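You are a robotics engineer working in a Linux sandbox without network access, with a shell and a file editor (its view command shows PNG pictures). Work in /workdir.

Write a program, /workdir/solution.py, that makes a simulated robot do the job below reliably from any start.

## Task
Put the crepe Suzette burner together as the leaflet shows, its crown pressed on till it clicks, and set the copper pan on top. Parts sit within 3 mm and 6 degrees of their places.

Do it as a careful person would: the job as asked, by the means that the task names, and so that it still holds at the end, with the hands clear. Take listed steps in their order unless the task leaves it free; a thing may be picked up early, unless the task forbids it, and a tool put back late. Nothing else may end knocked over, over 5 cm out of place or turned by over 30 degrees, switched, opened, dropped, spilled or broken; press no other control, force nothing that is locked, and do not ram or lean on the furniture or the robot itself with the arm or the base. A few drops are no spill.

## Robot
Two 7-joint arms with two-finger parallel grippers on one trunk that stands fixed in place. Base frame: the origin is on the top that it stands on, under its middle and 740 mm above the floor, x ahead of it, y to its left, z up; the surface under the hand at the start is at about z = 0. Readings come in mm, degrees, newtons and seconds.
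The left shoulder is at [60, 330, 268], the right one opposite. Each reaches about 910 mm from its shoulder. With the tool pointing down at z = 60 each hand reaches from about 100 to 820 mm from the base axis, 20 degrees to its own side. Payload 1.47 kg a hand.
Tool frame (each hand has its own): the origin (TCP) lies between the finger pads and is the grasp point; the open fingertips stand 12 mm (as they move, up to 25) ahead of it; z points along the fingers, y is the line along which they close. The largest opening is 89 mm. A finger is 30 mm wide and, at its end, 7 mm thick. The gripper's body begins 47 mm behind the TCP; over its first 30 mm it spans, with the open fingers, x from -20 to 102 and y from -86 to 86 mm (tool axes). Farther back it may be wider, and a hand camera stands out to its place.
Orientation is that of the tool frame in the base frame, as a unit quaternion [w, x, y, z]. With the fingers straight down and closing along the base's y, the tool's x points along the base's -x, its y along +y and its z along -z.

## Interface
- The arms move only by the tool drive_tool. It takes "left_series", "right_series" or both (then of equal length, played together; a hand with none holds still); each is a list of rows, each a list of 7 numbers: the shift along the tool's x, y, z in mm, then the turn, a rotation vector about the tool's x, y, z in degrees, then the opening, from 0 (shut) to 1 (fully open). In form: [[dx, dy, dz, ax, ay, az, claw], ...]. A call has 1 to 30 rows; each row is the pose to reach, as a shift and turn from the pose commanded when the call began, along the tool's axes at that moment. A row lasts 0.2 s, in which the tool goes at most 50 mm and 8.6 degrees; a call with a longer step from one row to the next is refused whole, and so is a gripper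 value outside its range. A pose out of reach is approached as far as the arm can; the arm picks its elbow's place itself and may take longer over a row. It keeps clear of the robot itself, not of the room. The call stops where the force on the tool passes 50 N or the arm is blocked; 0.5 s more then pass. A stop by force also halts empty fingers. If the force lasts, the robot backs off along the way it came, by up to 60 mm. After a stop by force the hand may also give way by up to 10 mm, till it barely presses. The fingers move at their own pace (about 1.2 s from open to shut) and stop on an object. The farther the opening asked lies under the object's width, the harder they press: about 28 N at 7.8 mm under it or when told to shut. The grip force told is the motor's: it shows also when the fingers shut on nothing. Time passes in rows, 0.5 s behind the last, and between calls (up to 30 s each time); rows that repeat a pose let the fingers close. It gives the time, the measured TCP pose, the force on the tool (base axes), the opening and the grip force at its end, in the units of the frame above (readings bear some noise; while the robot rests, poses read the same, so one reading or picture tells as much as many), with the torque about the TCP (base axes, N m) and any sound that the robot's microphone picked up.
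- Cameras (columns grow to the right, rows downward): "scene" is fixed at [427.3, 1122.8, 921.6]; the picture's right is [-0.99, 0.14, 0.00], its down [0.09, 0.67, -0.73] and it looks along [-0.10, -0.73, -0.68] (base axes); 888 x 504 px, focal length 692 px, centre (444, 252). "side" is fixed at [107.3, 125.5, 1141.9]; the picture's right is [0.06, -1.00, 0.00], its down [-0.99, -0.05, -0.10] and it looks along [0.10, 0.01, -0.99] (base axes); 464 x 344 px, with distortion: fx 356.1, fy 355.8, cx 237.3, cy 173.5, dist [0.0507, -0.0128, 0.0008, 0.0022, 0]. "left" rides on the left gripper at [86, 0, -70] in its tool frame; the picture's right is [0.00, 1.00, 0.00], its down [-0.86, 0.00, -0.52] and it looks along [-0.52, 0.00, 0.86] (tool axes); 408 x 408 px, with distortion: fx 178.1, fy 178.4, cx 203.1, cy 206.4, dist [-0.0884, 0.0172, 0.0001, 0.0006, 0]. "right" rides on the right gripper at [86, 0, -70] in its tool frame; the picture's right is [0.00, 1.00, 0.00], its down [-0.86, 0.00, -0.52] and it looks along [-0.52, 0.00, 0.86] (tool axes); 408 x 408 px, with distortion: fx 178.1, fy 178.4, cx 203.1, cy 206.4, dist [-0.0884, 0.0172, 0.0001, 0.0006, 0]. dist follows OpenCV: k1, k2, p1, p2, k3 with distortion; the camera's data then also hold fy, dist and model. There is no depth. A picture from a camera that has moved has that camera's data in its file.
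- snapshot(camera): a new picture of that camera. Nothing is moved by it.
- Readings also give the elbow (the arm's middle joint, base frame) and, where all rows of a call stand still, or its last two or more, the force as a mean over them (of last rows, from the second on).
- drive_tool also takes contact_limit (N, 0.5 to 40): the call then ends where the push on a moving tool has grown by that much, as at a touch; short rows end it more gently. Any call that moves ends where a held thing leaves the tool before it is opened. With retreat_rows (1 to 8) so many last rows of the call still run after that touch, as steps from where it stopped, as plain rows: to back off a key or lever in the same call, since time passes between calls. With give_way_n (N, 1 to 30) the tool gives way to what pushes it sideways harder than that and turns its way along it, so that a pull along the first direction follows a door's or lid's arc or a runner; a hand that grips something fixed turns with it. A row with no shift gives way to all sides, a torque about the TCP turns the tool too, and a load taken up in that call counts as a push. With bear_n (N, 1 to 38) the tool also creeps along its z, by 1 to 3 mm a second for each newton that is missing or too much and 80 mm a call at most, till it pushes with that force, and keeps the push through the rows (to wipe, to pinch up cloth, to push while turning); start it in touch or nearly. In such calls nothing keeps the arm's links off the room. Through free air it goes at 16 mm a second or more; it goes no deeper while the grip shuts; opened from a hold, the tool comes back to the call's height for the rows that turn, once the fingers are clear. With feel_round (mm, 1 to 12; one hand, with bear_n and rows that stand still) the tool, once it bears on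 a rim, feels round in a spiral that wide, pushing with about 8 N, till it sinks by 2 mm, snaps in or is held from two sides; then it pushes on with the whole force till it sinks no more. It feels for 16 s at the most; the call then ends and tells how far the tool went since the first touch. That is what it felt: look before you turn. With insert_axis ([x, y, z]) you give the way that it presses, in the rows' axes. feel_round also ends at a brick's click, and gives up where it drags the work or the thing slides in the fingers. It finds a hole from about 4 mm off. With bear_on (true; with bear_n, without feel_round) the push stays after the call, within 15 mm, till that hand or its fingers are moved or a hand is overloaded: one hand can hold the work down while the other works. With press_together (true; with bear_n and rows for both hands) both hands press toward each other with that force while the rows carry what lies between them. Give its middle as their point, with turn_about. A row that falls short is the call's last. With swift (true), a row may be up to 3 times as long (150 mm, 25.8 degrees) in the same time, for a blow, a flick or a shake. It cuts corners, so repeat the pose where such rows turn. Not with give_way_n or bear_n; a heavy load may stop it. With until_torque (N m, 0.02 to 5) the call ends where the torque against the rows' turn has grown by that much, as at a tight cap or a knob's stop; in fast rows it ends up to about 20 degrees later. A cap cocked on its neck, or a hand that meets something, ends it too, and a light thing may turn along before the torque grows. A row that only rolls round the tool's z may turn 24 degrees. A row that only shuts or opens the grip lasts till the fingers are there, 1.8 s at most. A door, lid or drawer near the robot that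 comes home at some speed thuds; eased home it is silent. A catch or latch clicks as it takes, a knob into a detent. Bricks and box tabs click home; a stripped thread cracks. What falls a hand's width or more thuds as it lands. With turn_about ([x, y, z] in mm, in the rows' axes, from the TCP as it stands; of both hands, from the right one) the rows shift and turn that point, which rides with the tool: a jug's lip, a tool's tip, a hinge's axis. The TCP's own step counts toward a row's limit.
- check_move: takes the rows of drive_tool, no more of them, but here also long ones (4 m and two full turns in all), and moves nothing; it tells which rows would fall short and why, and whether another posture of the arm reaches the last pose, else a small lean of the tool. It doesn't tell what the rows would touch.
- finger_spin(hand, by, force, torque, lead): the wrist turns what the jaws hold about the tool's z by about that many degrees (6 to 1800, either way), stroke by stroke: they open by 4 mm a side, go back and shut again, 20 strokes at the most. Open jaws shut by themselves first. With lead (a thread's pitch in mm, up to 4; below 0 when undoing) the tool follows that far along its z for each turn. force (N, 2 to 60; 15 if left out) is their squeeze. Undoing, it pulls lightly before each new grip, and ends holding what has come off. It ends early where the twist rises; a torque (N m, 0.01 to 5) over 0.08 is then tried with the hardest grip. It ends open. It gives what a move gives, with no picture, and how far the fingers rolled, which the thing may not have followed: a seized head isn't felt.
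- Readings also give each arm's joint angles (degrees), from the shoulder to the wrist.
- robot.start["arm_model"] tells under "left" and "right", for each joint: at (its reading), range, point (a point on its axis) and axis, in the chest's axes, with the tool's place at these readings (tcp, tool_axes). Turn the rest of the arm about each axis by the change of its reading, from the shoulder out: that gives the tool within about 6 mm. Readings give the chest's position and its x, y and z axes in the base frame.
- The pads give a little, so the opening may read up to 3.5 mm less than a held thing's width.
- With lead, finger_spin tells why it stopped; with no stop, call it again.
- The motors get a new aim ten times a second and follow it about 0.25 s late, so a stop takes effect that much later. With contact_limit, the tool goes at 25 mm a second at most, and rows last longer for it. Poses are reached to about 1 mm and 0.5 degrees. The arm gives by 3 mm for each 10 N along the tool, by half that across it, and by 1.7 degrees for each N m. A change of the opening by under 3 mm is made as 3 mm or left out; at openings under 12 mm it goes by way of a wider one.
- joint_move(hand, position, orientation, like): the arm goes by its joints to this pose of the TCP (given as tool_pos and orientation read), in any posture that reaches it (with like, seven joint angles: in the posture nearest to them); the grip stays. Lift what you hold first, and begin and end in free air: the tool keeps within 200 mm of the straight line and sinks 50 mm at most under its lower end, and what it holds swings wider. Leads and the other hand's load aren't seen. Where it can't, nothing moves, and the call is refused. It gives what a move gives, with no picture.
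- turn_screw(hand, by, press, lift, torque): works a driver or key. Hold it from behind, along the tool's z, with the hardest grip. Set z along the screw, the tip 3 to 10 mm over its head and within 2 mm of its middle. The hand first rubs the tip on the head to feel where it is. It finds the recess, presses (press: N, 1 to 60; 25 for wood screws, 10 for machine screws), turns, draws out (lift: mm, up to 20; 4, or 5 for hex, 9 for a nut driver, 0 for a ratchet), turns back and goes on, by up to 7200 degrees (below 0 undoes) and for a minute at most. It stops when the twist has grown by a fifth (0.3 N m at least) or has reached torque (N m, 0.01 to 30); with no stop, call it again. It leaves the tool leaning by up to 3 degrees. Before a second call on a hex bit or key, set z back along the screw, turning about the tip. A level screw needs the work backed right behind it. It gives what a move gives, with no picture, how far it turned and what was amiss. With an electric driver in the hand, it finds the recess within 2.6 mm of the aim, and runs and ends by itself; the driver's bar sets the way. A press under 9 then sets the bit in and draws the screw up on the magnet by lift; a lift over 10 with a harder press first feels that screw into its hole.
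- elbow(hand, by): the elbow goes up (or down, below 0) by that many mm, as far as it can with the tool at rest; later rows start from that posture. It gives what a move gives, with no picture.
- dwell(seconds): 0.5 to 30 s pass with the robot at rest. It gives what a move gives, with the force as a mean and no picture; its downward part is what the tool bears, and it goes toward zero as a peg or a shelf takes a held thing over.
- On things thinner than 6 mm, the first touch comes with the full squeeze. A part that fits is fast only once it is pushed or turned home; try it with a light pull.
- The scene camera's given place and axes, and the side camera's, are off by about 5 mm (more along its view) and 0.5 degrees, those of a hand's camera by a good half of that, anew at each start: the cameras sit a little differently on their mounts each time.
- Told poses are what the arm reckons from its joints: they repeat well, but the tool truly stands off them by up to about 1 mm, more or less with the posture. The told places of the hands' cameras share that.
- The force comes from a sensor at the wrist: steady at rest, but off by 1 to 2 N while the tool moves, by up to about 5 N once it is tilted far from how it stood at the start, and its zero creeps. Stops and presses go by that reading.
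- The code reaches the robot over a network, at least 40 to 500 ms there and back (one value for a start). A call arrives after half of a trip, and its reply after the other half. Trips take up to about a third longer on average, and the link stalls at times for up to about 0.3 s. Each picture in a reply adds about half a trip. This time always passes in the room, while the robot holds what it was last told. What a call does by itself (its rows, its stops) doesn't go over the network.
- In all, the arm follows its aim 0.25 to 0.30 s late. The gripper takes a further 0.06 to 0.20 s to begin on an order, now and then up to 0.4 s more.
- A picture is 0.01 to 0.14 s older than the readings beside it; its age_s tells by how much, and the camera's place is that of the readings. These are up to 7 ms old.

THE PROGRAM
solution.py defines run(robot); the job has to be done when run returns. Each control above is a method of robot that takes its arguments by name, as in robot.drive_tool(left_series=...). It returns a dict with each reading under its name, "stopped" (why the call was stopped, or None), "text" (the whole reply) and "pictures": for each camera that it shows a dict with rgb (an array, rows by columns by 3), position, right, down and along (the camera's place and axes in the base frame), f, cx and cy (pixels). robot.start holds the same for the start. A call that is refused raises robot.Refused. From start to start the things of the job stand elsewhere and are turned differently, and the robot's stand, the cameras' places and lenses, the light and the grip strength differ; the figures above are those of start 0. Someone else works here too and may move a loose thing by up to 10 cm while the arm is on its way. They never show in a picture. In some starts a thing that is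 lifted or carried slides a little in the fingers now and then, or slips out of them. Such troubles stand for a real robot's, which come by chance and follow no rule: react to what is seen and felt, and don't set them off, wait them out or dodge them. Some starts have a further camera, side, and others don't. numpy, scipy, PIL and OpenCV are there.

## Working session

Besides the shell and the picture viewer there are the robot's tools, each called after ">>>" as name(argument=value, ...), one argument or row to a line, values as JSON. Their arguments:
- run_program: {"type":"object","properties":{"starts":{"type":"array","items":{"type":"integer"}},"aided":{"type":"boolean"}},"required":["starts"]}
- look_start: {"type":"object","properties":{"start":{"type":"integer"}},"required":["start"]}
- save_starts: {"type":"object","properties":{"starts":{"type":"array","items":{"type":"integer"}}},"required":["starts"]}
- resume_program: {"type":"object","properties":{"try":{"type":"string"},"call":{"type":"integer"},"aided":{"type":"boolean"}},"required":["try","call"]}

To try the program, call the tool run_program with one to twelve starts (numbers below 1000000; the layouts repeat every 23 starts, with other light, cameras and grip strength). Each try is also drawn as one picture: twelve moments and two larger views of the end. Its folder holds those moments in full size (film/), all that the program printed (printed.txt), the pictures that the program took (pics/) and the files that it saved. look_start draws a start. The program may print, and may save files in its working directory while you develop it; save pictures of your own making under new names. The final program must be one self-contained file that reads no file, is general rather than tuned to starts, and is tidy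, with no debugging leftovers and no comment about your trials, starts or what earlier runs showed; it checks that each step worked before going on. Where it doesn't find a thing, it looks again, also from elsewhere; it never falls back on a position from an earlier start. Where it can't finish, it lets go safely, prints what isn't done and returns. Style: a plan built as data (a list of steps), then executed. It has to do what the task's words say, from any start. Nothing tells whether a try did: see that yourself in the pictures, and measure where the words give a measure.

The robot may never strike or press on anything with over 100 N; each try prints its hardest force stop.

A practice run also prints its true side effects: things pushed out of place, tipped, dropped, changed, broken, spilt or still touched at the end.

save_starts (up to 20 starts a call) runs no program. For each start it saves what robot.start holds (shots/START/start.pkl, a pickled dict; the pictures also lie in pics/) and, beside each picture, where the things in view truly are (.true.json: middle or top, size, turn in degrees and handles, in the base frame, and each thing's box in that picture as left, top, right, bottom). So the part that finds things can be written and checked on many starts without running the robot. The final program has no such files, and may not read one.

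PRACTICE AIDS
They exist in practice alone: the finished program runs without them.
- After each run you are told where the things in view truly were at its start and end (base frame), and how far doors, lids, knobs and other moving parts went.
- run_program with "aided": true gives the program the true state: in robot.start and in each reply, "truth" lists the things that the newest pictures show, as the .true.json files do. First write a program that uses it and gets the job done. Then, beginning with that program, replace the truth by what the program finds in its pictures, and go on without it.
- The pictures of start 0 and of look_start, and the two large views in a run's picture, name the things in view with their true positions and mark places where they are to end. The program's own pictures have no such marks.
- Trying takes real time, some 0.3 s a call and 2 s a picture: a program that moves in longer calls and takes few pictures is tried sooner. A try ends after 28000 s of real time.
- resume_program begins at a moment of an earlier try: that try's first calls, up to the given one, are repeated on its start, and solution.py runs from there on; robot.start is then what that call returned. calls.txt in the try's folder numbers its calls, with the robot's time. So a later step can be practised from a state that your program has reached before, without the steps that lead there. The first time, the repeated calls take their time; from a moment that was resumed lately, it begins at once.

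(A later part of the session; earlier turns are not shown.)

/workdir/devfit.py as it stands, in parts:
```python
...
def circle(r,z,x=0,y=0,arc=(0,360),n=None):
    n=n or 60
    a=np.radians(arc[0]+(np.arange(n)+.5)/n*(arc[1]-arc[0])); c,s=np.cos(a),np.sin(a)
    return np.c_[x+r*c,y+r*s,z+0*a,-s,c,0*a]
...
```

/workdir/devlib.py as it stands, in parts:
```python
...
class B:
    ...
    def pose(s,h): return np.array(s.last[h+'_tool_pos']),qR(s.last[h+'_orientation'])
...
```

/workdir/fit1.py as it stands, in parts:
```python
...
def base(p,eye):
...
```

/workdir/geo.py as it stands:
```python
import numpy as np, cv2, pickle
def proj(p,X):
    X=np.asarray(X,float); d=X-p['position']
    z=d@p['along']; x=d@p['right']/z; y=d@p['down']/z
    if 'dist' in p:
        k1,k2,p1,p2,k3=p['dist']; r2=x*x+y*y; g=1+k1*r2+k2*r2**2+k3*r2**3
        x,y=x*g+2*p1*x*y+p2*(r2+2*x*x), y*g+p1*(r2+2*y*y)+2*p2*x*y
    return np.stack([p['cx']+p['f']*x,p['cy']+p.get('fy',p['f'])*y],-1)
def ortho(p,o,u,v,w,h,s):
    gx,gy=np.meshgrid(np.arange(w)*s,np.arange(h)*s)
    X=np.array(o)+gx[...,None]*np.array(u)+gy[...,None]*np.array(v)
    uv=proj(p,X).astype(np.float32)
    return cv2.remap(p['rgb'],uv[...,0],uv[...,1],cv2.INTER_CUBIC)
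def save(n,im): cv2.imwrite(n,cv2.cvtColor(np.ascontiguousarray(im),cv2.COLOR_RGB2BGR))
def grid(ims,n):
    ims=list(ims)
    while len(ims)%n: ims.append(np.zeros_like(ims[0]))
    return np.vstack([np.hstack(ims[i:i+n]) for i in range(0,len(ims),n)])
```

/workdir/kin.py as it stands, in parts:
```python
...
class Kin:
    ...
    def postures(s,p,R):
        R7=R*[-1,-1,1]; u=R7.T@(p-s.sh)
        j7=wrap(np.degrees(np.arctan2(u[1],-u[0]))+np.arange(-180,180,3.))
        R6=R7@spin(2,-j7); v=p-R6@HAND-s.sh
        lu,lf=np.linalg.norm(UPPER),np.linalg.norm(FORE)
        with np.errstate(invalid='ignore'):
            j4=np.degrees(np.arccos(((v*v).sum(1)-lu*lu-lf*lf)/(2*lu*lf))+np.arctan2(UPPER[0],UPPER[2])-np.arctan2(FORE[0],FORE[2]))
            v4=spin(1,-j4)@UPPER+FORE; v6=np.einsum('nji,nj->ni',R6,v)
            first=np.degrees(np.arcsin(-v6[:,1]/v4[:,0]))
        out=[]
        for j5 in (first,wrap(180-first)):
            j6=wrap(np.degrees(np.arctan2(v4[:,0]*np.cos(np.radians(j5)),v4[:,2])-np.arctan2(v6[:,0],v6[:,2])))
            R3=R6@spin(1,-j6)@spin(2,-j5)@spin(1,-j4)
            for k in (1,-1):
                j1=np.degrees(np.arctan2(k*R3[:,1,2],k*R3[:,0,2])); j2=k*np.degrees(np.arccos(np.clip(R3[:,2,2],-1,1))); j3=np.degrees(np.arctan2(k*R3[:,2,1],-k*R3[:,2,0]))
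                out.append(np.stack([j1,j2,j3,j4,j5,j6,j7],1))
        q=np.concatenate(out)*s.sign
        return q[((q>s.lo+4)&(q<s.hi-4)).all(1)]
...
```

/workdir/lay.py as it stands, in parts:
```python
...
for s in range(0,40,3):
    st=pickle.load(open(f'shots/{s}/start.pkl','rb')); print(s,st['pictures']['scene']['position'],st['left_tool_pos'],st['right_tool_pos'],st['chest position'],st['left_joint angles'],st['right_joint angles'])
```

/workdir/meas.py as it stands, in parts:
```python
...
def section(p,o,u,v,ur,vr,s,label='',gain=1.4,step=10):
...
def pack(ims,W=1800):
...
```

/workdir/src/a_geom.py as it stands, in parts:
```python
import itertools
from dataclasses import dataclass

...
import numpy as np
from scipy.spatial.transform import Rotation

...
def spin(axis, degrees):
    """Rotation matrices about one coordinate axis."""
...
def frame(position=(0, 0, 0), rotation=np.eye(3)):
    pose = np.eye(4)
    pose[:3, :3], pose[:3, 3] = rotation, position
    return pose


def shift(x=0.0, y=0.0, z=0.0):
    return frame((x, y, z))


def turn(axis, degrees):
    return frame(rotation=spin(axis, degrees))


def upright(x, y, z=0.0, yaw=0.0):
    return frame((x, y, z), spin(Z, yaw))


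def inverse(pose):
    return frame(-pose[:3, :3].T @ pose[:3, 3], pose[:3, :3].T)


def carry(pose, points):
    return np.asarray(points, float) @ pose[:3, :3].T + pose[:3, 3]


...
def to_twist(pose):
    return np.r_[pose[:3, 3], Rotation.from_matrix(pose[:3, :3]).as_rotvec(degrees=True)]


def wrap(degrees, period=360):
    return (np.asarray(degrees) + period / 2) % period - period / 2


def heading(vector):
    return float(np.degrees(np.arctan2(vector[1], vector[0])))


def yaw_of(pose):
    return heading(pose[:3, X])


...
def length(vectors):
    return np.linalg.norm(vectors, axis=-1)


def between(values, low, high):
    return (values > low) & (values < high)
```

```bash
cd /workdir && cat > src/b_arm.py <<'E'


@dataclass
class Block:
    """A box with rounded upright edges that stands on its pose; a cylinder is all rounding."""

    pose: np.ndarray
    height: float
    radius: float = 0.0
    half_x: float = 0.0
    half_y: float = 0.0

    def placed(self, pose):
        return replace(self, pose=pose @ self.pose)

    def distance(self, points):
        x, y, z = np.moveaxis((points - self.pose[:3, 3]) @ self.pose[:3, :3], -1, 0)
        beside = corner_distance(abs(x) - self.half_x, abs(y) - self.half_y) - self.radius
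        return corner_distance(beside, np.maximum(-z, z - self.height))


def corner_distance(a, b):
    """Signed distance from the quadrant in which both a and b are negative."""
    return np.hypot(np.maximum(a, 0), np.maximum(b, 0)) + np.minimum(np.maximum(a, b), 0)


# ----------------------------------------------------------------------------
# The arms: kinematics, bulk and paths through free air
# ----------------------------------------------------------------------------

UPPER_ARM = np.array([52.5, 0, 293.0])
FOREARM = np.array([-77.5, 0, 342.5])
WRIST_TO_TCP = np.array([-76.0, 0, 247.0])
FINGERS_DOWN = frame(rotation=np.diag([-1.0, 1, -1]))
CAMERA_PLACE = np.array([86.0, 0, -70])
FULL_GAP = 89.0

# Balls (link, x, y, z, radius) that cover the left arm; the right one is its mirror image.
LINK_BALLS = np.array([
    (1, 0, -55, 0, 58), (1, 0, -45, 70, 58), (1, 0, -15, 130, 58), (1, 0, 0, 190, 55),
    (2, 25, 0, 245, 55), (2, 52, 0, 293, 58),
    (3, 0, 65, 0, 56), (3, -45, 55, 55, 55), (3, -77, 15, 115, 56), (3, -77, 0, 170, 52),
    (4, 0, 20, -120, 50), (4, 0, 55, -60, 46), (4, 0, 55, 0, 50),
    (5, 0, 0, 0, 50), (5, -76, 0, -5, 52), (5, -76, 0, 40, 48), (5, -76, 0, 85, 48)])
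UPPER_BALLS, LOWER_BALLS = slice(0, 4), slice(10, None)

# The pole that stands between the arms.
POLE = [Block(shift(), 50, radius=52), Block(shift(), 110, radius=25),
        Block(shift(-20, 0, 83), 28, radius=20, half_x=77, half_y=13),
        Block(shift(0, 0, 105) @ turn(Y, -15.3), 760, radius=24),
        Block(shift(-60, 0, 780), 200, radius=60, half_x=130)]


def finger_reach(gap):
    """How far the fingertips stand ahead of the TCP at this opening."""
    return np.sqrt(55**2 - (gap / 2 - 8.9) ** 2) - 30


def gripper_balls(gap):
    """Balls (x, y, z, radius) in the tool frame that cover the gripper and its camera."""
    y, z = gap / 2, finger_reach(gap)
    finger = [(x, y + 4, z - back, 5) for x in (-10, 0, 10) for back in (5, 15, 25)]
    finger += [(x, y + 10, z - 36, 10) for x in (-6, 6)]
    finger += [(0, y + 18, z - 48, 16), (0, y + 25, z - 61, 19), (0, y / 2 + 32, -72, 22),
               (0, 22, -76, 30), (0, 22, -105, 36)]
    camera = [(86, 0, -76, 24), (72, 0, -102, 24), (55, 0, -130, 24), (0, 0, -130, 45)]
    return np.vstack([finger, np.array(finger) * (1, -1, 1, 1), camera])


class Arm:
    """The geometry of one arm. Joint angles come singly or as rows."""

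    def __init__(self, name, start):
        model = start["arm_model"][name]
        self.shoulder = np.add(start["chest position"], model["point"][0])
        self.side = np.sign(self.shoulder[Y])
        self.sense = np.where(np.arange(7) % 2, 1, model["axis"][0][Z])
        self.low, self.high = np.array(model["range"]).T
        foot = shift(*self.shoulder[:2])
        self.column = [Block(foot, 20, radius=64), Block(foot, 325, radius=52),
                       Block(foot @ shift(-60), 90, radius=10, half_x=30, half_y=25)]

    def links(self, joints):
        """The place and the axes of each link; the last one is the tool."""
        angles = np.asarray(joints, float) * self.sense
        place = np.broadcast_to(self.shoulder, angles.shape[:-1] + (3,))
        axes, links = np.eye(3), []
        for index, offset in enumerate((None, None, None, UPPER_ARM, FOREARM, None, WRIST_TO_TCP)):
            if offset is not None:
                place = place + axes @ offset
            axes = axes @ spin(Y if index % 2 else Z, angles[..., index] + 180 * (index == 6))
            links.append((place, axes))
        return links

    def tool(self, joints):
        return frame(*self.links(joints)[-1])

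    def balls(self, joints, tool_balls):
        """Centres and radii of the balls that cover the arm and what rides on its tool."""
        links = self.links(joints)
        groups = [LINK_BALLS[LINK_BALLS[:, 0] == index, 1:4] * (1, self.side, 1) for index in range(6)]
        centres = [place[..., None, :] + group @ np.swapaxes(axes, -1, -2)
                   for (place, axes), group in zip(links, groups + [tool_balls[:, :3]])]
        return np.concatenate(centres, -2), np.r_[LINK_BALLS[:, 4], tool_balls[:, 3]]

    def clearance(self, joints, tool_balls, room):
        """The least gap between the arm and the table, the room's blocks or itself."""
        centres, radii = self.balls(joints, tool_balls)
        gaps = centres[..., Z] + TABLE_GRACE
        for block in room:
            gaps = np.minimum(gaps, block.distance(centres))
        lower = centres[..., LOWER_BALLS, :]
        own = length(lower[..., None, :] - centres[..., None, UPPER_BALLS, :]) - radii[UPPER_BALLS]
        own = np.min([own.min(-1)] + [block.distance(lower) for block in self.column], 0)
        gaps[..., LOWER_BALLS] = np.minimum(gaps[..., LOWER_BALLS], own - OWN_MARGIN)
        return (gaps - radii).min(-1)

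    def postures(self, pose):
        """Joint angles that put the tool there, sampled along the elbow's free swing."""
        axes = pose[:3, :3] * (-1, -1, 1)
        away = axes.T @ (pose[:3, 3] - self.shoulder)
        j7 = wrap(heading((-away[X], away[Y])) + np.arange(-180, 180, 3.0))
        wrist_axes = axes @ spin(Z, -j7)
        span = pose[:3, 3] - wrist_axes @ WRIST_TO_TCP - self.shoulder
        upper, fore = length(UPPER_ARM), length(FOREARM)
        with np.errstate(invalid="ignore"):
            j4 = np.degrees(np.arccos((length(span) ** 2 - upper**2 - fore**2) / (2 * upper * fore))
                            + np.arctan2(*UPPER_ARM[::2]) - np.arctan2(*FOREARM[::2]))
            by_elbow = spin(Y, -j4) @ UPPER_ARM + FOREARM
            by_wrist = np.einsum("nji,nj->ni", wrist_axes, span)
            roll = np.degrees(np.arcsin(-by_wrist[:, Y] / by_elbow[:, X]))
        found = []
        for j5 in (roll, wrap(180 - roll)):
            j6 = wrap(np.degrees(np.arctan2(by_elbow[:, X] * np.cos(np.radians(j5)), by_elbow[:, Z])
                                 - np.arctan2(by_wrist[:, X], by_wrist[:, Z])))
            ball = wrist_axes @ spin(Y, -j6) @ spin(Z, -j5) @ spin(Y, -j4)
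            for way in (1, -1):
                j1 = np.degrees(np.arctan2(way * ball[:, 1, 2], way * ball[:, 0, 2]))
                j2 = np.degrees(way * np.arccos(np.clip(ball[:, 2, 2], -1, 1)))
                j3 = np.degrees(np.arctan2(way * ball[:, 2, 1], -way * ball[:, 2, 0]))
                found.append(np.stack([j1, j2, j3, j4, j5, j6, j7], 1))
        joints = np.concatenate(found) * self.sense
        return joints[between(joints, self.low + 4, self.high - 4).all(1)]

    def strain(self, joints):
        """How awkward postures are: twisted, stretched out or near the joints' ends."""
        spare = np.minimum(joints - self.low, self.high - joints)
        return ((joints[..., 2] / 45) ** 2 + (joints[..., 4] / 70) ** 2 + (joints[..., 6] / 200) ** 2
                + ((np.maximum(22 - spare, 0) / 10) ** 2).sum(-1)
                + (np.maximum(55 - joints[..., 3], 0) / 15) ** 2)

    def nearest(self, pose, joints):
        """The posture for this pose that lies closest to the given one, if there is any."""
        found = self.postures(pose)
        return found[length((found - joints) * JOINT_WEIGHT).argmin()] if len(found) else None

    def path(self, start, goal, tool_balls, room):
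        """Postures to pass through from start to goal in free air, or None."""
        ends = np.array([start, goal])
        at_ends = self.clearance(ends, tool_balls, room)

        def free(joints):
            from_ends = length((joints[:, None] - ends) * JOINT_WEIGHT)
            needed = np.minimum((at_ends - 3 + from_ends).min(1), PATH_MARGIN)
            return self.clearance(joints, tool_balls, room) > needed

        raised = [ends.T @ (1 - share, share) + (0, -back, 0, -out, 0, back + out, 0)
                  for share in (0, 0.5, 1) for back in (0, 10, 22, 40) for out in (-15, 0, 12, 28)]
        chance = np.random.default_rng(0)
        scattered = chance.choice(raised, 120) + chance.normal(0, 22, (120, 7))
        nodes = np.clip(np.vstack([raised, scattered]), self.low + 8, self.high - 8)
        nodes = np.vstack([ends, nodes[free(nodes)]])
        costs = length((nodes[:, None] - nodes) * JOINT_WEIGHT) + 10
        checked = set()
        while len(checked) < 1500:
            before = dijkstra(costs, indices=1, return_predecessors=True)[1]
            route = [0]
            while route[-1] > 1 or len(route) == 1:
                route.append(before[route[-1]])
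            if route[-1] < 0:
                break
            fresh = [leg for leg in zip(route, route[1:]) if leg not in checked]
            if not fresh:
                return list(nodes[route[1:]])
            a, b = fresh[0]
            checked |= {(a, b), (b, a)}
            if not free(np.linspace(nodes[a], nodes[b], int(costs[a, b] / 1.5))).all():
                costs[a, b] = costs[b, a] = 0
        return None


JOINT_WEIGHT = np.array([1, 1, 0.7, 0.8, 0.5, 0.5, 0.2])
PATH_MARGIN = 25.0
OWN_MARGIN = 5.0
TABLE_GRACE = 15.0
E
sed -i 's/^from dataclasses import dataclass/from dataclasses import dataclass, replace/; s/^from scipy.spatial.transform/from scipy.sparse.csgraph import dijkstra\nfrom scipy.spatial.transform/' src/a_geom.py
cat > ovl.py <<'E'
import pickle
exec(open('src/a_geom.py').read()+open('src/b_arm.py').read())
from geo import *
ims=[]
for s in (1,3,9,11):
    st=pickle.load(open(f'shots/{s}/start.pkl','rb')); p=st['pictures']['scene']; im=np.ascontiguousarray(p['rgb']); m=np.zeros(im.shape[:2],np.uint8)
    for h in('left','right'):
        a=Arm(h,st); q=st[h+'_joint angles']; print(a.tool(q)[:3,3].round(1),st[h+'_tool_pos'],a.clearance(q,gripper_balls(89),POLE).round())
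        c,r=a.balls(q,gripper_balls(89))
        g=np.stack(np.meshgrid(np.arange(-260,200,5),np.arange(-420,420,5),np.arange(0,900,5)),-1).reshape(-1,3).astype(float)
        g=g[np.min([b.distance(g) for b in a.column+POLE],0)<-4]
        c=np.vstack([c,g]); r=np.r_[r,np.full(len(g),4)]
        z=(c-p['position'])@p['along']
        for uv,k in zip(proj(p,c),r*p['f']/z): cv2.circle(m,np.int32(uv*16),int(k*16),1,-1,8,4)
    im[cv2.morphologyEx(m,cv2.MORPH_GRADIENT,np.ones((2,2)))>0]=(255,0,0); ims.append(im)
save('v/a.png',grid(ims,2))
E
python ovl.py
```

```text
[385.4 -66.4 312.9] [385.8, -66.9, 313.0] 182.0
[ 437.7 -468.3  268.2] [437.4, -468.4, 268.0] 169.0
[ 68.6 730.2 266.2] [68.8, 730.4, 266.1] 171.0
[461.8   0.6 308.2] [462.4, -0.2, 308.5] 210.0
[389.3 -50.  331.4] [388.8, -50.5, 331.3] 178.0
[ 386.3 -489.1  352.7] [386.2, -489.1, 353.3] 181.0
[394.8 381.1 275.9] [395.2, 380.9, 276.4] 149.0
[388.4 -46.6 293.3] [388.4, -46.6, 294.0] 187.0
```

View /workdir/v/a.png

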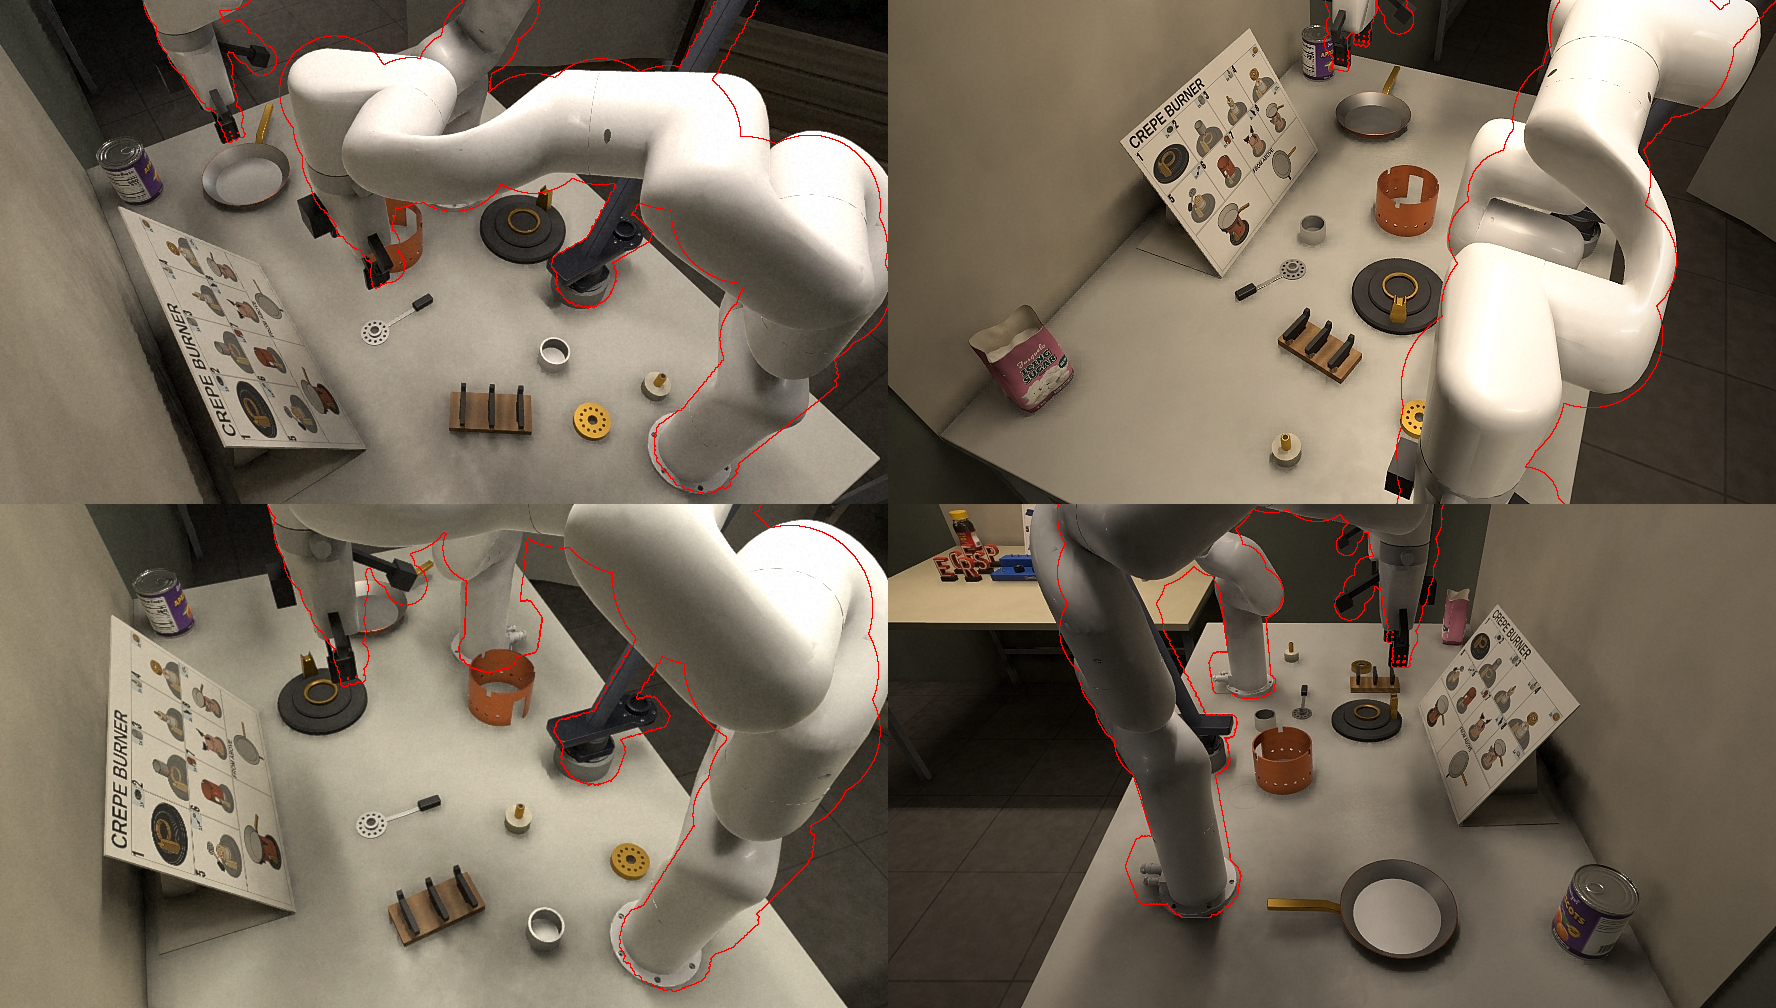

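```bash
cd /workdir && cat > ovl2.py <<'E'
import pickle
exec(open('src/a_geom.py').read()+open('src/b_arm.py').read())
from meas import *
ims=[];C=[]
for s in range(40):
    st=pickle.load(open(f'shots/{s}/start.pkl','rb')); p=st['pictures']['scene']
    for h in('left','right'):
        a=Arm(h,st); T=a.tool(st[h+'_joint angles']); c=carry(T,[0,0,-120]); d=(c-p['position'])/length(c-p['position']); uv=proj(p,c)
        if 60<uv[0]<830 and 70<uv[1]<440: C.append((abs(d@T[:3,1]),abs(d@T[:3,0]),s,h,p,T))
for c in sorted(C,key=lambda c:-c[0])[:4]: ims.append(section(c[4],c[5][:3,3],c[5][:3,0],-c[5][:3,2],(-120,130),(-30,250),.6,f'{c[2]} {c[3]} {c[0]:.2f}',step=20))
for c in sorted(C,key=lambda c:-c[1])[:4]: ims.append(section(c[4],c[5][:3,3],c[5][:3,1],-c[5][:3,2],(-120,130),(-30,250),.6,f'{c[2]} {c[3]} {c[1]:.2f}',step=20))
save('v/a.png',pack(ims,1700))
E
python ovl2.py
```

```text
(no output)
```

View /workdir/v/a.png

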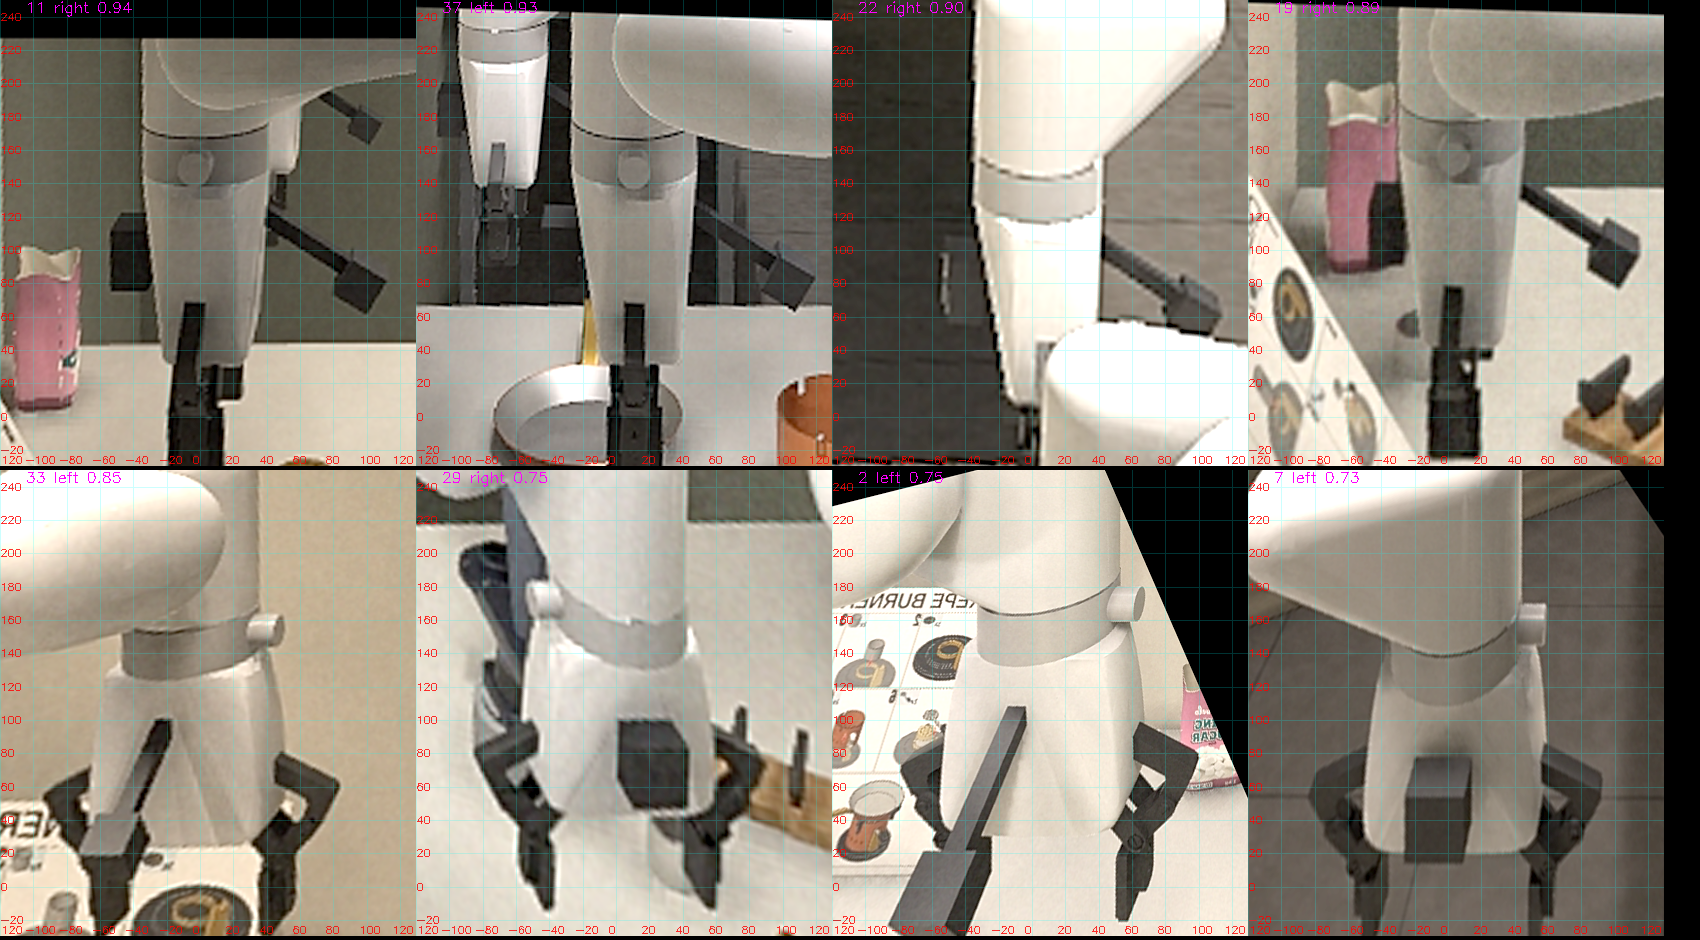

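```bash
cd /workdir && python - <<'E'
s=open('src/b_arm.py').read()
s=s.replace('''    finger += [(0, y + 18, z - 48, 16), (0, y + 25, z - 61, 19), (0, y / 2 + 32, -72, 22),
               (0, 22, -76, 30), (0, 22, -105, 36)]
    camera = [(86, 0, -76, 24), (72, 0, -102, 24), (55, 0, -130, 24), (0, 0, -130, 45)]
    return np.vstack([finger, np.array(finger) * (1, -1, 1, 1), camera])''','''    linkage = [(0, y + 18, z - 48, 16), (0, y + 25, z - 61, 19), (0, y / 2 + 32, -72, 22)]
    side = np.array(finger + linkage + [(0, 33, -68, 29), (0, 24, -100, 37), (0, 48, -155, 15)])
    middle = [(0, 0, -68, 29), (0, 0, -135, 45), (-40, 0, -90, 22), (-40, 0, -112, 22),
              (98, 0, -82, 22), (72, 0, -100, 13), (50, 0, -116, 13)]
    return np.vstack([side, side * (1, -1, 1, 1), middle])''')
s=s.replace('''    (3, 0, 65, 0, 56), (3, -45, 55, 55, 55), (3, -77, 15, 115, 56), (3, -77, 0, 170, 52),''','''    (3, 0, 72, 0, 60), (3, -62, 70, 45, 62), (3, -77, 30, 110, 60), (3, -77, 0, 170, 52),''')
s=s.replace("(1, 0, -55, 0, 58), (1, 0, -45, 70, 58)","(1, 0, -60, 0, 60), (1, 0, -52, 70, 60)")
open('src/b_arm.py','w').write(s)
E
cat > exp1.py <<'E'

import pickle
LOG=open('log.txt','w')
def log(*a):
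    print(*[np.round(x,2).tolist() if isinstance(x,(np.ndarray,float)) else x for x in a],file=LOG,flush=True)
class H:
    def __init__(s,robot,name):
        s.robot,s.name=robot,name; s.arm=Arm(name,robot.start); s.opening=89.; s.read(robot.start)
    def read(s,r):
        w,*v=r[s.name+'_orientation']; s.pose=frame(r[s.name+'_tool_pos'],Rotation.from_quat([*v,w]).as_matrix())
        s.joints=np.array(r[s.name+'_joint angles']); s.gap=r[s.name+'_finger_gap']; s.force=np.array(r[s.name+'_force']); s.r=r
        return r
    def glide(s,T,pace=25,hold=1,tag='',**o):
        tw=to_twist(inverse(s.pose)@T); n=int(np.ceil(max(length(tw[:3])/pace,length(tw[3:])/7,1)))
        rows=[[*(tw*min(i/n,1)).tolist(),s.opening/89] for i in range(1,n+hold+1)]
        r=s.read(s.robot.drive_tool(**{s.name+'_series':rows},**o))
        log('glide',tag,'t',r['time'],'err',s.pose[:3,3]-T[:3,3],to_twist(inverse(T)@s.pose)[3:],'F',s.force,'M',r[s.name+'_torque'],'gap',s.gap,r[s.name+'_grip_force'],r['stopped'],{k:v for k,v in r.items() if not k.startswith(('left_','right_','chest')) and k not in('time','text','stopped','truth','pictures')})
        return r
    def grip(s,mm):
        s.opening=mm; return s.glide(s.pose,tag='grip')
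    def go(s,T,room,held=None):
        B=gripper_balls(s.gap)
        if held is not None: B=np.vstack([B,held])
        q=s.arm.postures(T); q=q[np.argsort(s.arm.strain(q))][0]
        P=s.arm.path(s.joints,q,B,room)
        for w in P:
            W=s.arm.tool(w); x,y,z,k=Rotation.from_matrix(W[:3,:3]).as_quat()
            r=s.read(s.robot.joint_move(hand=s.name,position=W[:3,3].tolist(),orientation=[k,x,y,z],like=w.tolist()))
            log('jm t',r['time'],w.round(),'dq',s.joints-w,'err',s.pose[:3,3]-W[:3,3],'F',s.force,'gap',s.gap,r['stopped'])
    def snap(s,name,cam=None):
        cam=cam or s.name
        r=s.robot.snapshot(camera=cam); p=r['pictures'][cam]
        pickle.dump(dict(p,tool=s.pose,gap=s.gap,joints=s.joints,truth=r.get('truth')),open(name+'.pkl','wb'))
        return r.get('truth')
def find(tr,name,near=None):
    c=[t for t in tr if t['name']==name]
    if near is not None: c.sort(key=lambda t:length(np.array(t['centre'][:2])-near[:2]))
    return upright(*c[0]['centre'][:2],0,c[0]['yaw']) if c else None
def toolat(x,y,z,yaw): return upright(x,y,z,yaw+180)@FINGERS_DOWN
def run(robot):
    Lh,Rh=H(robot,'left'),H(robot,'right')
    room=POLE+[Block(upright(658,163,0,-90),265,half_x=210,half_y=96),Block(shift(300,300),90,half_x=200,half_y=400)]
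    Rh.go(toolat(250,-550,300,-50),room)
    h=Lh; base=upright(375,144,0,-11)
    def az(p): return heading(p[:2,3]-h.arm.shoulder[:2])
    def pick(name,tag,P,z,op,off=np.eye(4),yaw=None):
        f=lambda P:(toolat(*P[:2,3],z,az(P) if yaw is None else yaw) if off is None else P@off)
        h.grip(op); h.go(shift(z=120)@f(P),room)
        P=find(h.snap(tag+'_a'),name,P[:3,3]); G=f(P); log(tag,P[:3,3],yaw_of(P))
        h.glide(shift(z=50)@G); h.snap(tag+'_b'); h.glide(G,contact_limit=8); h.grip(0); h.snap(tag+'_c'); h.glide(shift(z=130)@G,hold=4); h.snap(tag+'_d')
        return inverse(P)@G
    def place(tag,T,lift,first,op,push=8):
        nonlocal base
        h.go(shift(z=lift)@T,room); b=find(h.snap(tag+'_e'),'burner base'); T=b@inverse(base)@T; base=b
        h.glide(shift(z=first)@T); h.glide(shift(z=first)@T);h.glide(shift(z=first)@T); h.snap(tag+'_f')
        h.glide(shift(z=-5)@T,pace=5,contact_limit=push,tag='insert')
        if tag=='crown': h.snap(tag+'_f2'); r=h.glide(h.pose,hold=15,bear_n=30,tag='press'); log(r['text'])
        h.snap(tag+'_g'); h.grip(op); h.glide(shift(z=lift)@T); tr=h.snap(tag+'_h'); log([(t['name'],t['centre'],t['yaw'],t['tilt'],t['foot_top_z']) for t in tr if length(np.array(t['centre'][:2])-base[:2,3])<100])
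    bx=lambda z,yaw=0:toolat(*base[:2,3],z,yaw)
    pick('fuel cup','cup',upright(196,268),34,72,None,20); place('cup',bx(58,-11),80,16,66)
    pick('wick block','wick',upright(143,559),57,34,None); place('wick',bx(87,-11),80,36,30)
    pick('burner crown','crown',upright(224,457),24,80,None); place('crown',bx(76,-11),70,38,76)
    g=pick('flame regulator','reg',upright(392,302,0,98),0,36,toolat(0,47.5-100,28,90))
    place('reg',base@shift(0,47.5-95,65)@g,70,26,34)
E
cat src/a_geom.py src/b_arm.py exp1.py > solution.py
```

```text
(no output)
```

>>> run_program(
  starts=[17],
  aided=true,
)

```text
start 17: the program crashed; ended at 8 s after 4 calls; force stops 0; side effects: none; picture: runs/008_start17/film.png
truly, at the start (base frame, mm): burner base middle [375.0, 144.0, 36.0], turned -11.0 degrees; fuel cup middle [196.0, 268.0, 18.0], turned 87.0 degrees; wick block middle [143.0, 559.0, 27.0], turned 11.0 degrees; flame regulator middle [392.0, 302.0, 8.0], turned 98.0 degrees; copper wind guard middle [186.0, 56.0, 42.0], turned -100.0 degrees; pan support middle [369.0, 506.0, 29.0], turned -121.0 degrees; pan support middle [407.0, 483.0, 29.0], turned -121.0 degrees; pan support middle [445.0, 459.0, 29.0], turned -121.0 degrees; copper pan middle [403.0, -290.0, 22.0], turned -79.0 degrees; burner crown middle [224.0, 457.0, 7.0], turned 32.0 degrees; leaflet middle [658.0, 163.0, 133.0], turned -90.0 degrees; slotted block middle [406.0, 481.0, 8.0], turned -121.0 degrees
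truly, at the end (base frame, mm): burner base middle [375.0, 144.0, 36.0], turned -11.0 degrees; fuel cup middle [196.0, 268.0, 18.0], turned 87.0 degrees; wick block middle [143.0, 559.0, 27.0], turned 11.0 degrees; flame regulator middle [392.0, 302.0, 8.0], turned 98.0 degrees; copper wind guard middle [186.0, 56.0, 42.0], turned -100.0 degrees; pan support middle [369.0, 506.0, 29.0], turned -121.0 degrees; pan support middle [407.0, 483.0, 29.0], turned -121.0 degrees; pan support middle [445.0, 459.0, 29.0], turned -121.0 degrees; copper pan middle [403.0, -290.0, 22.0], turned -79.0 degrees; burner crown middle [224.0, 457.0, 7.0], turned 32.0 degrees; slotted block middle [406.0, 481.0, 8.0], turned -121.0 degrees; leaflet middle [658.0, 163.0, 133.0], turned -90.0 degrees
Traceback (most recent call last):
  File "solution.py", line 340, in run
    pick('fuel cup','cup',upright(196,268),34,72,None,20); place('cup',bx(58,-11),80,16,66)
    ~~~~^^^^^^^^^^^^^^^^^^^^^^^^^^^^^^^^^^^^^^^^^^^^^^^^^
  File "solution.py", line 328, in pick
    h.grip(op); h.go(shift(z=120)@f(P),room)
                ~~~~^^^^^^^^^^^^^^^^^^^^^^^^
  File "solution.py", line 308, in go
    r=s.read(s.robot.joint_move(hand=s.name,position=W[:3,3].tolist(),orientation=[k,x,y,z],like=w.tolist()))
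             ~~~~~~~~~~~~~~~~~~^^^^^^^^^^^^^^^^^^^^^^^^^^^^^^^^^^^^^^^^^^^^^^^^^^^^^^^^^^^^^^^^^^^^^^^^^^^^^
Refused: it found no way there; nothing moved
```

```bash
cd /workdir && cat runs/008_start17/log.txt; cat > t1.py <<'E'
import pickle
exec(open('src/a_geom.py').read()+open('src/b_arm.py').read())
st=pickle.load(open('shots/17/start.pkl','rb')); a=Arm('left',st)
np.set_printoptions(suppress=True,linewidth=200)
for r in (125,150,180,210,240):
  for tilt in (0,15,30):
    for z in (30,140):
        T=upright(60+r+(z-30)*np.tan(np.radians(tilt)),330,z,180)@turn(Y,-tilt)@FINGERS_DOWN
        q=a.postures(T)
        if not len(q): print(r,tilt,z,'none'); continue
        c=a.clearance(q,gripper_balls(70),[]); s=a.strain(q); i=s.argmin(); j=(s+np.maximum(0,15-c)).argmin()
        print(r,tilt,z,q[i].round(),c[i].round(),s[i].round(1),'|',q[j].round(),c[j].round(),s[j].round(1))
E
python t1.py
```

```text
jm t 3.5 [-49.0, -37.0, 0.0, 138.0, 0.0, 80.0, 1.0] dq [0.81, 0.08, -0.7, 0.12, -0.3, -0.0, 0.51] err [-0.6, 0.2, -0.4] F [0.2, 0.1, 0.1] gap 88.8 None
glide grip t 5.0 err [-0.2, 0.1, 0.0] [0.0, 0.0, 0.0] F [-0.1, -0.1, 0.0] M [0.01, -0.02, 0.0] gap 72.0 0.0 None {"left joints allow a turn about the tool's z of": [360.0, -40.0]}
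jm t 7.3 [-36.0, -60.0, 25.0, 163.0, 22.0, 76.0, 71.0] dq [-0.05, -0.14, 0.16, 0.21, 0.17, -0.12, -0.03] err [-0.27, 0.2, -0.23] F [0.0, 0.1, 0.2] gap 72.0 None
125 0 30 [  58.  -17.  -43.  170.  152.  -25. -138.] 6.0 7.4 | [  58.  -17.  -43.  170.  152.  -25. -138.] 6.0 7.4
125 0 140 [  73.  -54.  -39.  166.  146.  -65. -117.] 6.0 6.0 | [  73.  -54.  -39.  166.  146.  -65. -117.] 6.0 6.0
125 15 30 [105. -67. -88. 166. 114. -69. -96.] 24.0 7.2 | [105. -67. -88. 166. 114. -69. -96.] 24.0 7.2
125 15 140 [  0. -51.  -0. 169.  -0.  76.   0.] 60.0 1.0 | [  0. -51.  -0. 169.  -0.  76.   0.] 60.0 1.0
125 30 30 [  0. -15.  -0. 171.  -0.  54.   0.] 23.0 1.6 | [  0. -15.  -0. 171.  -0.  54.   0.] 23.0 1.6
125 30 140 [  0. -22.  -0. 153.  -0.  79.   0.] 111.0 0.0 | [  0. -22.  -0. 153.  -0.  79.   0.] 111.0 0.0
150 0 30 [  83.  -24.  -64.  169.  134.  -30. -117.] 27.0 7.0 | [  83.  -24.  -64.  169.  134.  -30. -117.] 27.0 7.0
150 0 140 [-41. -94.  39. 176.  40.  96. -39.] -2.0 4.2 | [ 41. -94. -39. 176. -40.  96.  39.] 25.0 4.2
150 15 30 [-41. -41.  59. 177.  45.  56. -30.] -21.0 5.3 | [ 41. -41. -59. 177. -45.  56.  30.] 24.0 5.3
150 15 140 [  0. -43.  -0. 166.  -0.  72.   0.] 76.0 0.4 | [  0. -43.  -0. 166.  -0.  72.   0.] 76.0 0.4
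150 30 30 [  0. -10.  -0. 167.  -0.  53.   0.] 23.0 0.6 | [  0. -10.  -0. 167.  -0.  53.   0.] 23.0 0.6
150 30 140 [  0. -17.  -0. 149.  -0.  78.   0.] 124.0 0.0 | [  0. -17.  -0. 149.  -0.  78.   0.] 124.0 0.0
180 0 30 [ 99. -42. -79. 167. 114. -46. -99.] 27.0 6.6 | [ 99. -42. -79. 167. 114. -46. -99.] 27.0 6.6
180 0 140 [  0. -65.  -0. 176.  -0.  69.   0.] 26.0 3.0 | [  0. -65.  -0. 176.  -0.  69.   0.] 26.0 3.0
180 15 30 [  0. -20.  -0. 174.   0.  41.   0.] 24.0 2.2 | [  0. -20.  -0. 174.   0.  41.   0.] 24.0 2.2
180 15 140 [  0. -34.  -0. 161.   0.  69.   0.] 90.0 0.0 | [  0. -34.  -0. 161.   0.  69.   0.] 90.0 0.0
180 30 30 [  0.  -5.  -0. 161.   0.  54.   0.] 23.0 0.0 | [  0.  -5.  -0. 161.   0.  54.   0.] 23.0 0.0
180 30 140 [  0. -11.  -0. 143.   0.  78.   0.] 133.0 0.0 | [  0. -11.  -0. 143.   0.  78.   0.] 133.0 0.0
210 0 30 [-40. -38.  61. 177.  58.  40. -36.] -35.0 5.7 | [ 40. -38. -61. 177. -58.  40.  36.] 27.0 5.7
210 0 140 [  0. -53.  -0. 172.  -0.  61.   0.] 48.0 1.8 | [  0. -53.  -0. 172.  -0.  61.   0.] 48.0 1.8
210 15 30 [  0. -13.  -0. 168.   0.  40.   0.] 24.0 0.8 | [  0. -13.  -0. 168.   0.  40.   0.] 24.0 0.8
210 15 140 [  0. -27.  -0. 156.   0.  66.   0.] 105.0 0.0 | [  0. -27.  -0. 156.   0.  66.   0.] 105.0 0.0
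210 30 30 [ -2.   0.   2. 155.   0.  55.   0.] 23.0 0.0 | [ -2.   0.   2. 155.   0.  55.   0.] 23.0 0.0
210 30 140 [  0.  -5.  -0. 137.   0.  78.   0.] 133.0 0.0 | [  0.  -5.  -0. 137.   0.  78.   0.] 133.0 0.0
240 0 30 [  0. -18.  -0. 175.  -0.  23.   0.] 27.0 2.6 | [  0. -18.  -0. 175.  -0.  23.   0.] 27.0 2.6
240 0 140 [  0. -43.  -0. 168.  -0.  55.   0.] 70.0 0.8 | [  0. -43.  -0. 168.  -0.  55.   0.] 70.0 0.8
240 15 30 [  0.  -7.  -0. 162.   0.  40.   0.] 24.0 0.1 | [  0.  -7.  -0. 162.   0.  40.   0.] 24.0 0.1
240 15 140 [  0. -20.  -0. 150.  -0.  65.   0.] 119.0 0.0 | [  0. -20.  -0. 150.  -0.  65.   0.] 119.0 0.0
240 30 30 [ -0.   5.   0. 149.  -0.  56.   0.] 23.0 0.0 | [ -0.   5.   0. 149.  -0.  56.   0.] 23.0 0.0
240 30 140 [ -4.   0.   4. 131.  -0.  79.   0.] 133.0 0.0 | [ -4.   0.   4. 131.  -0.  79.   0.] 133.0 0.0
```

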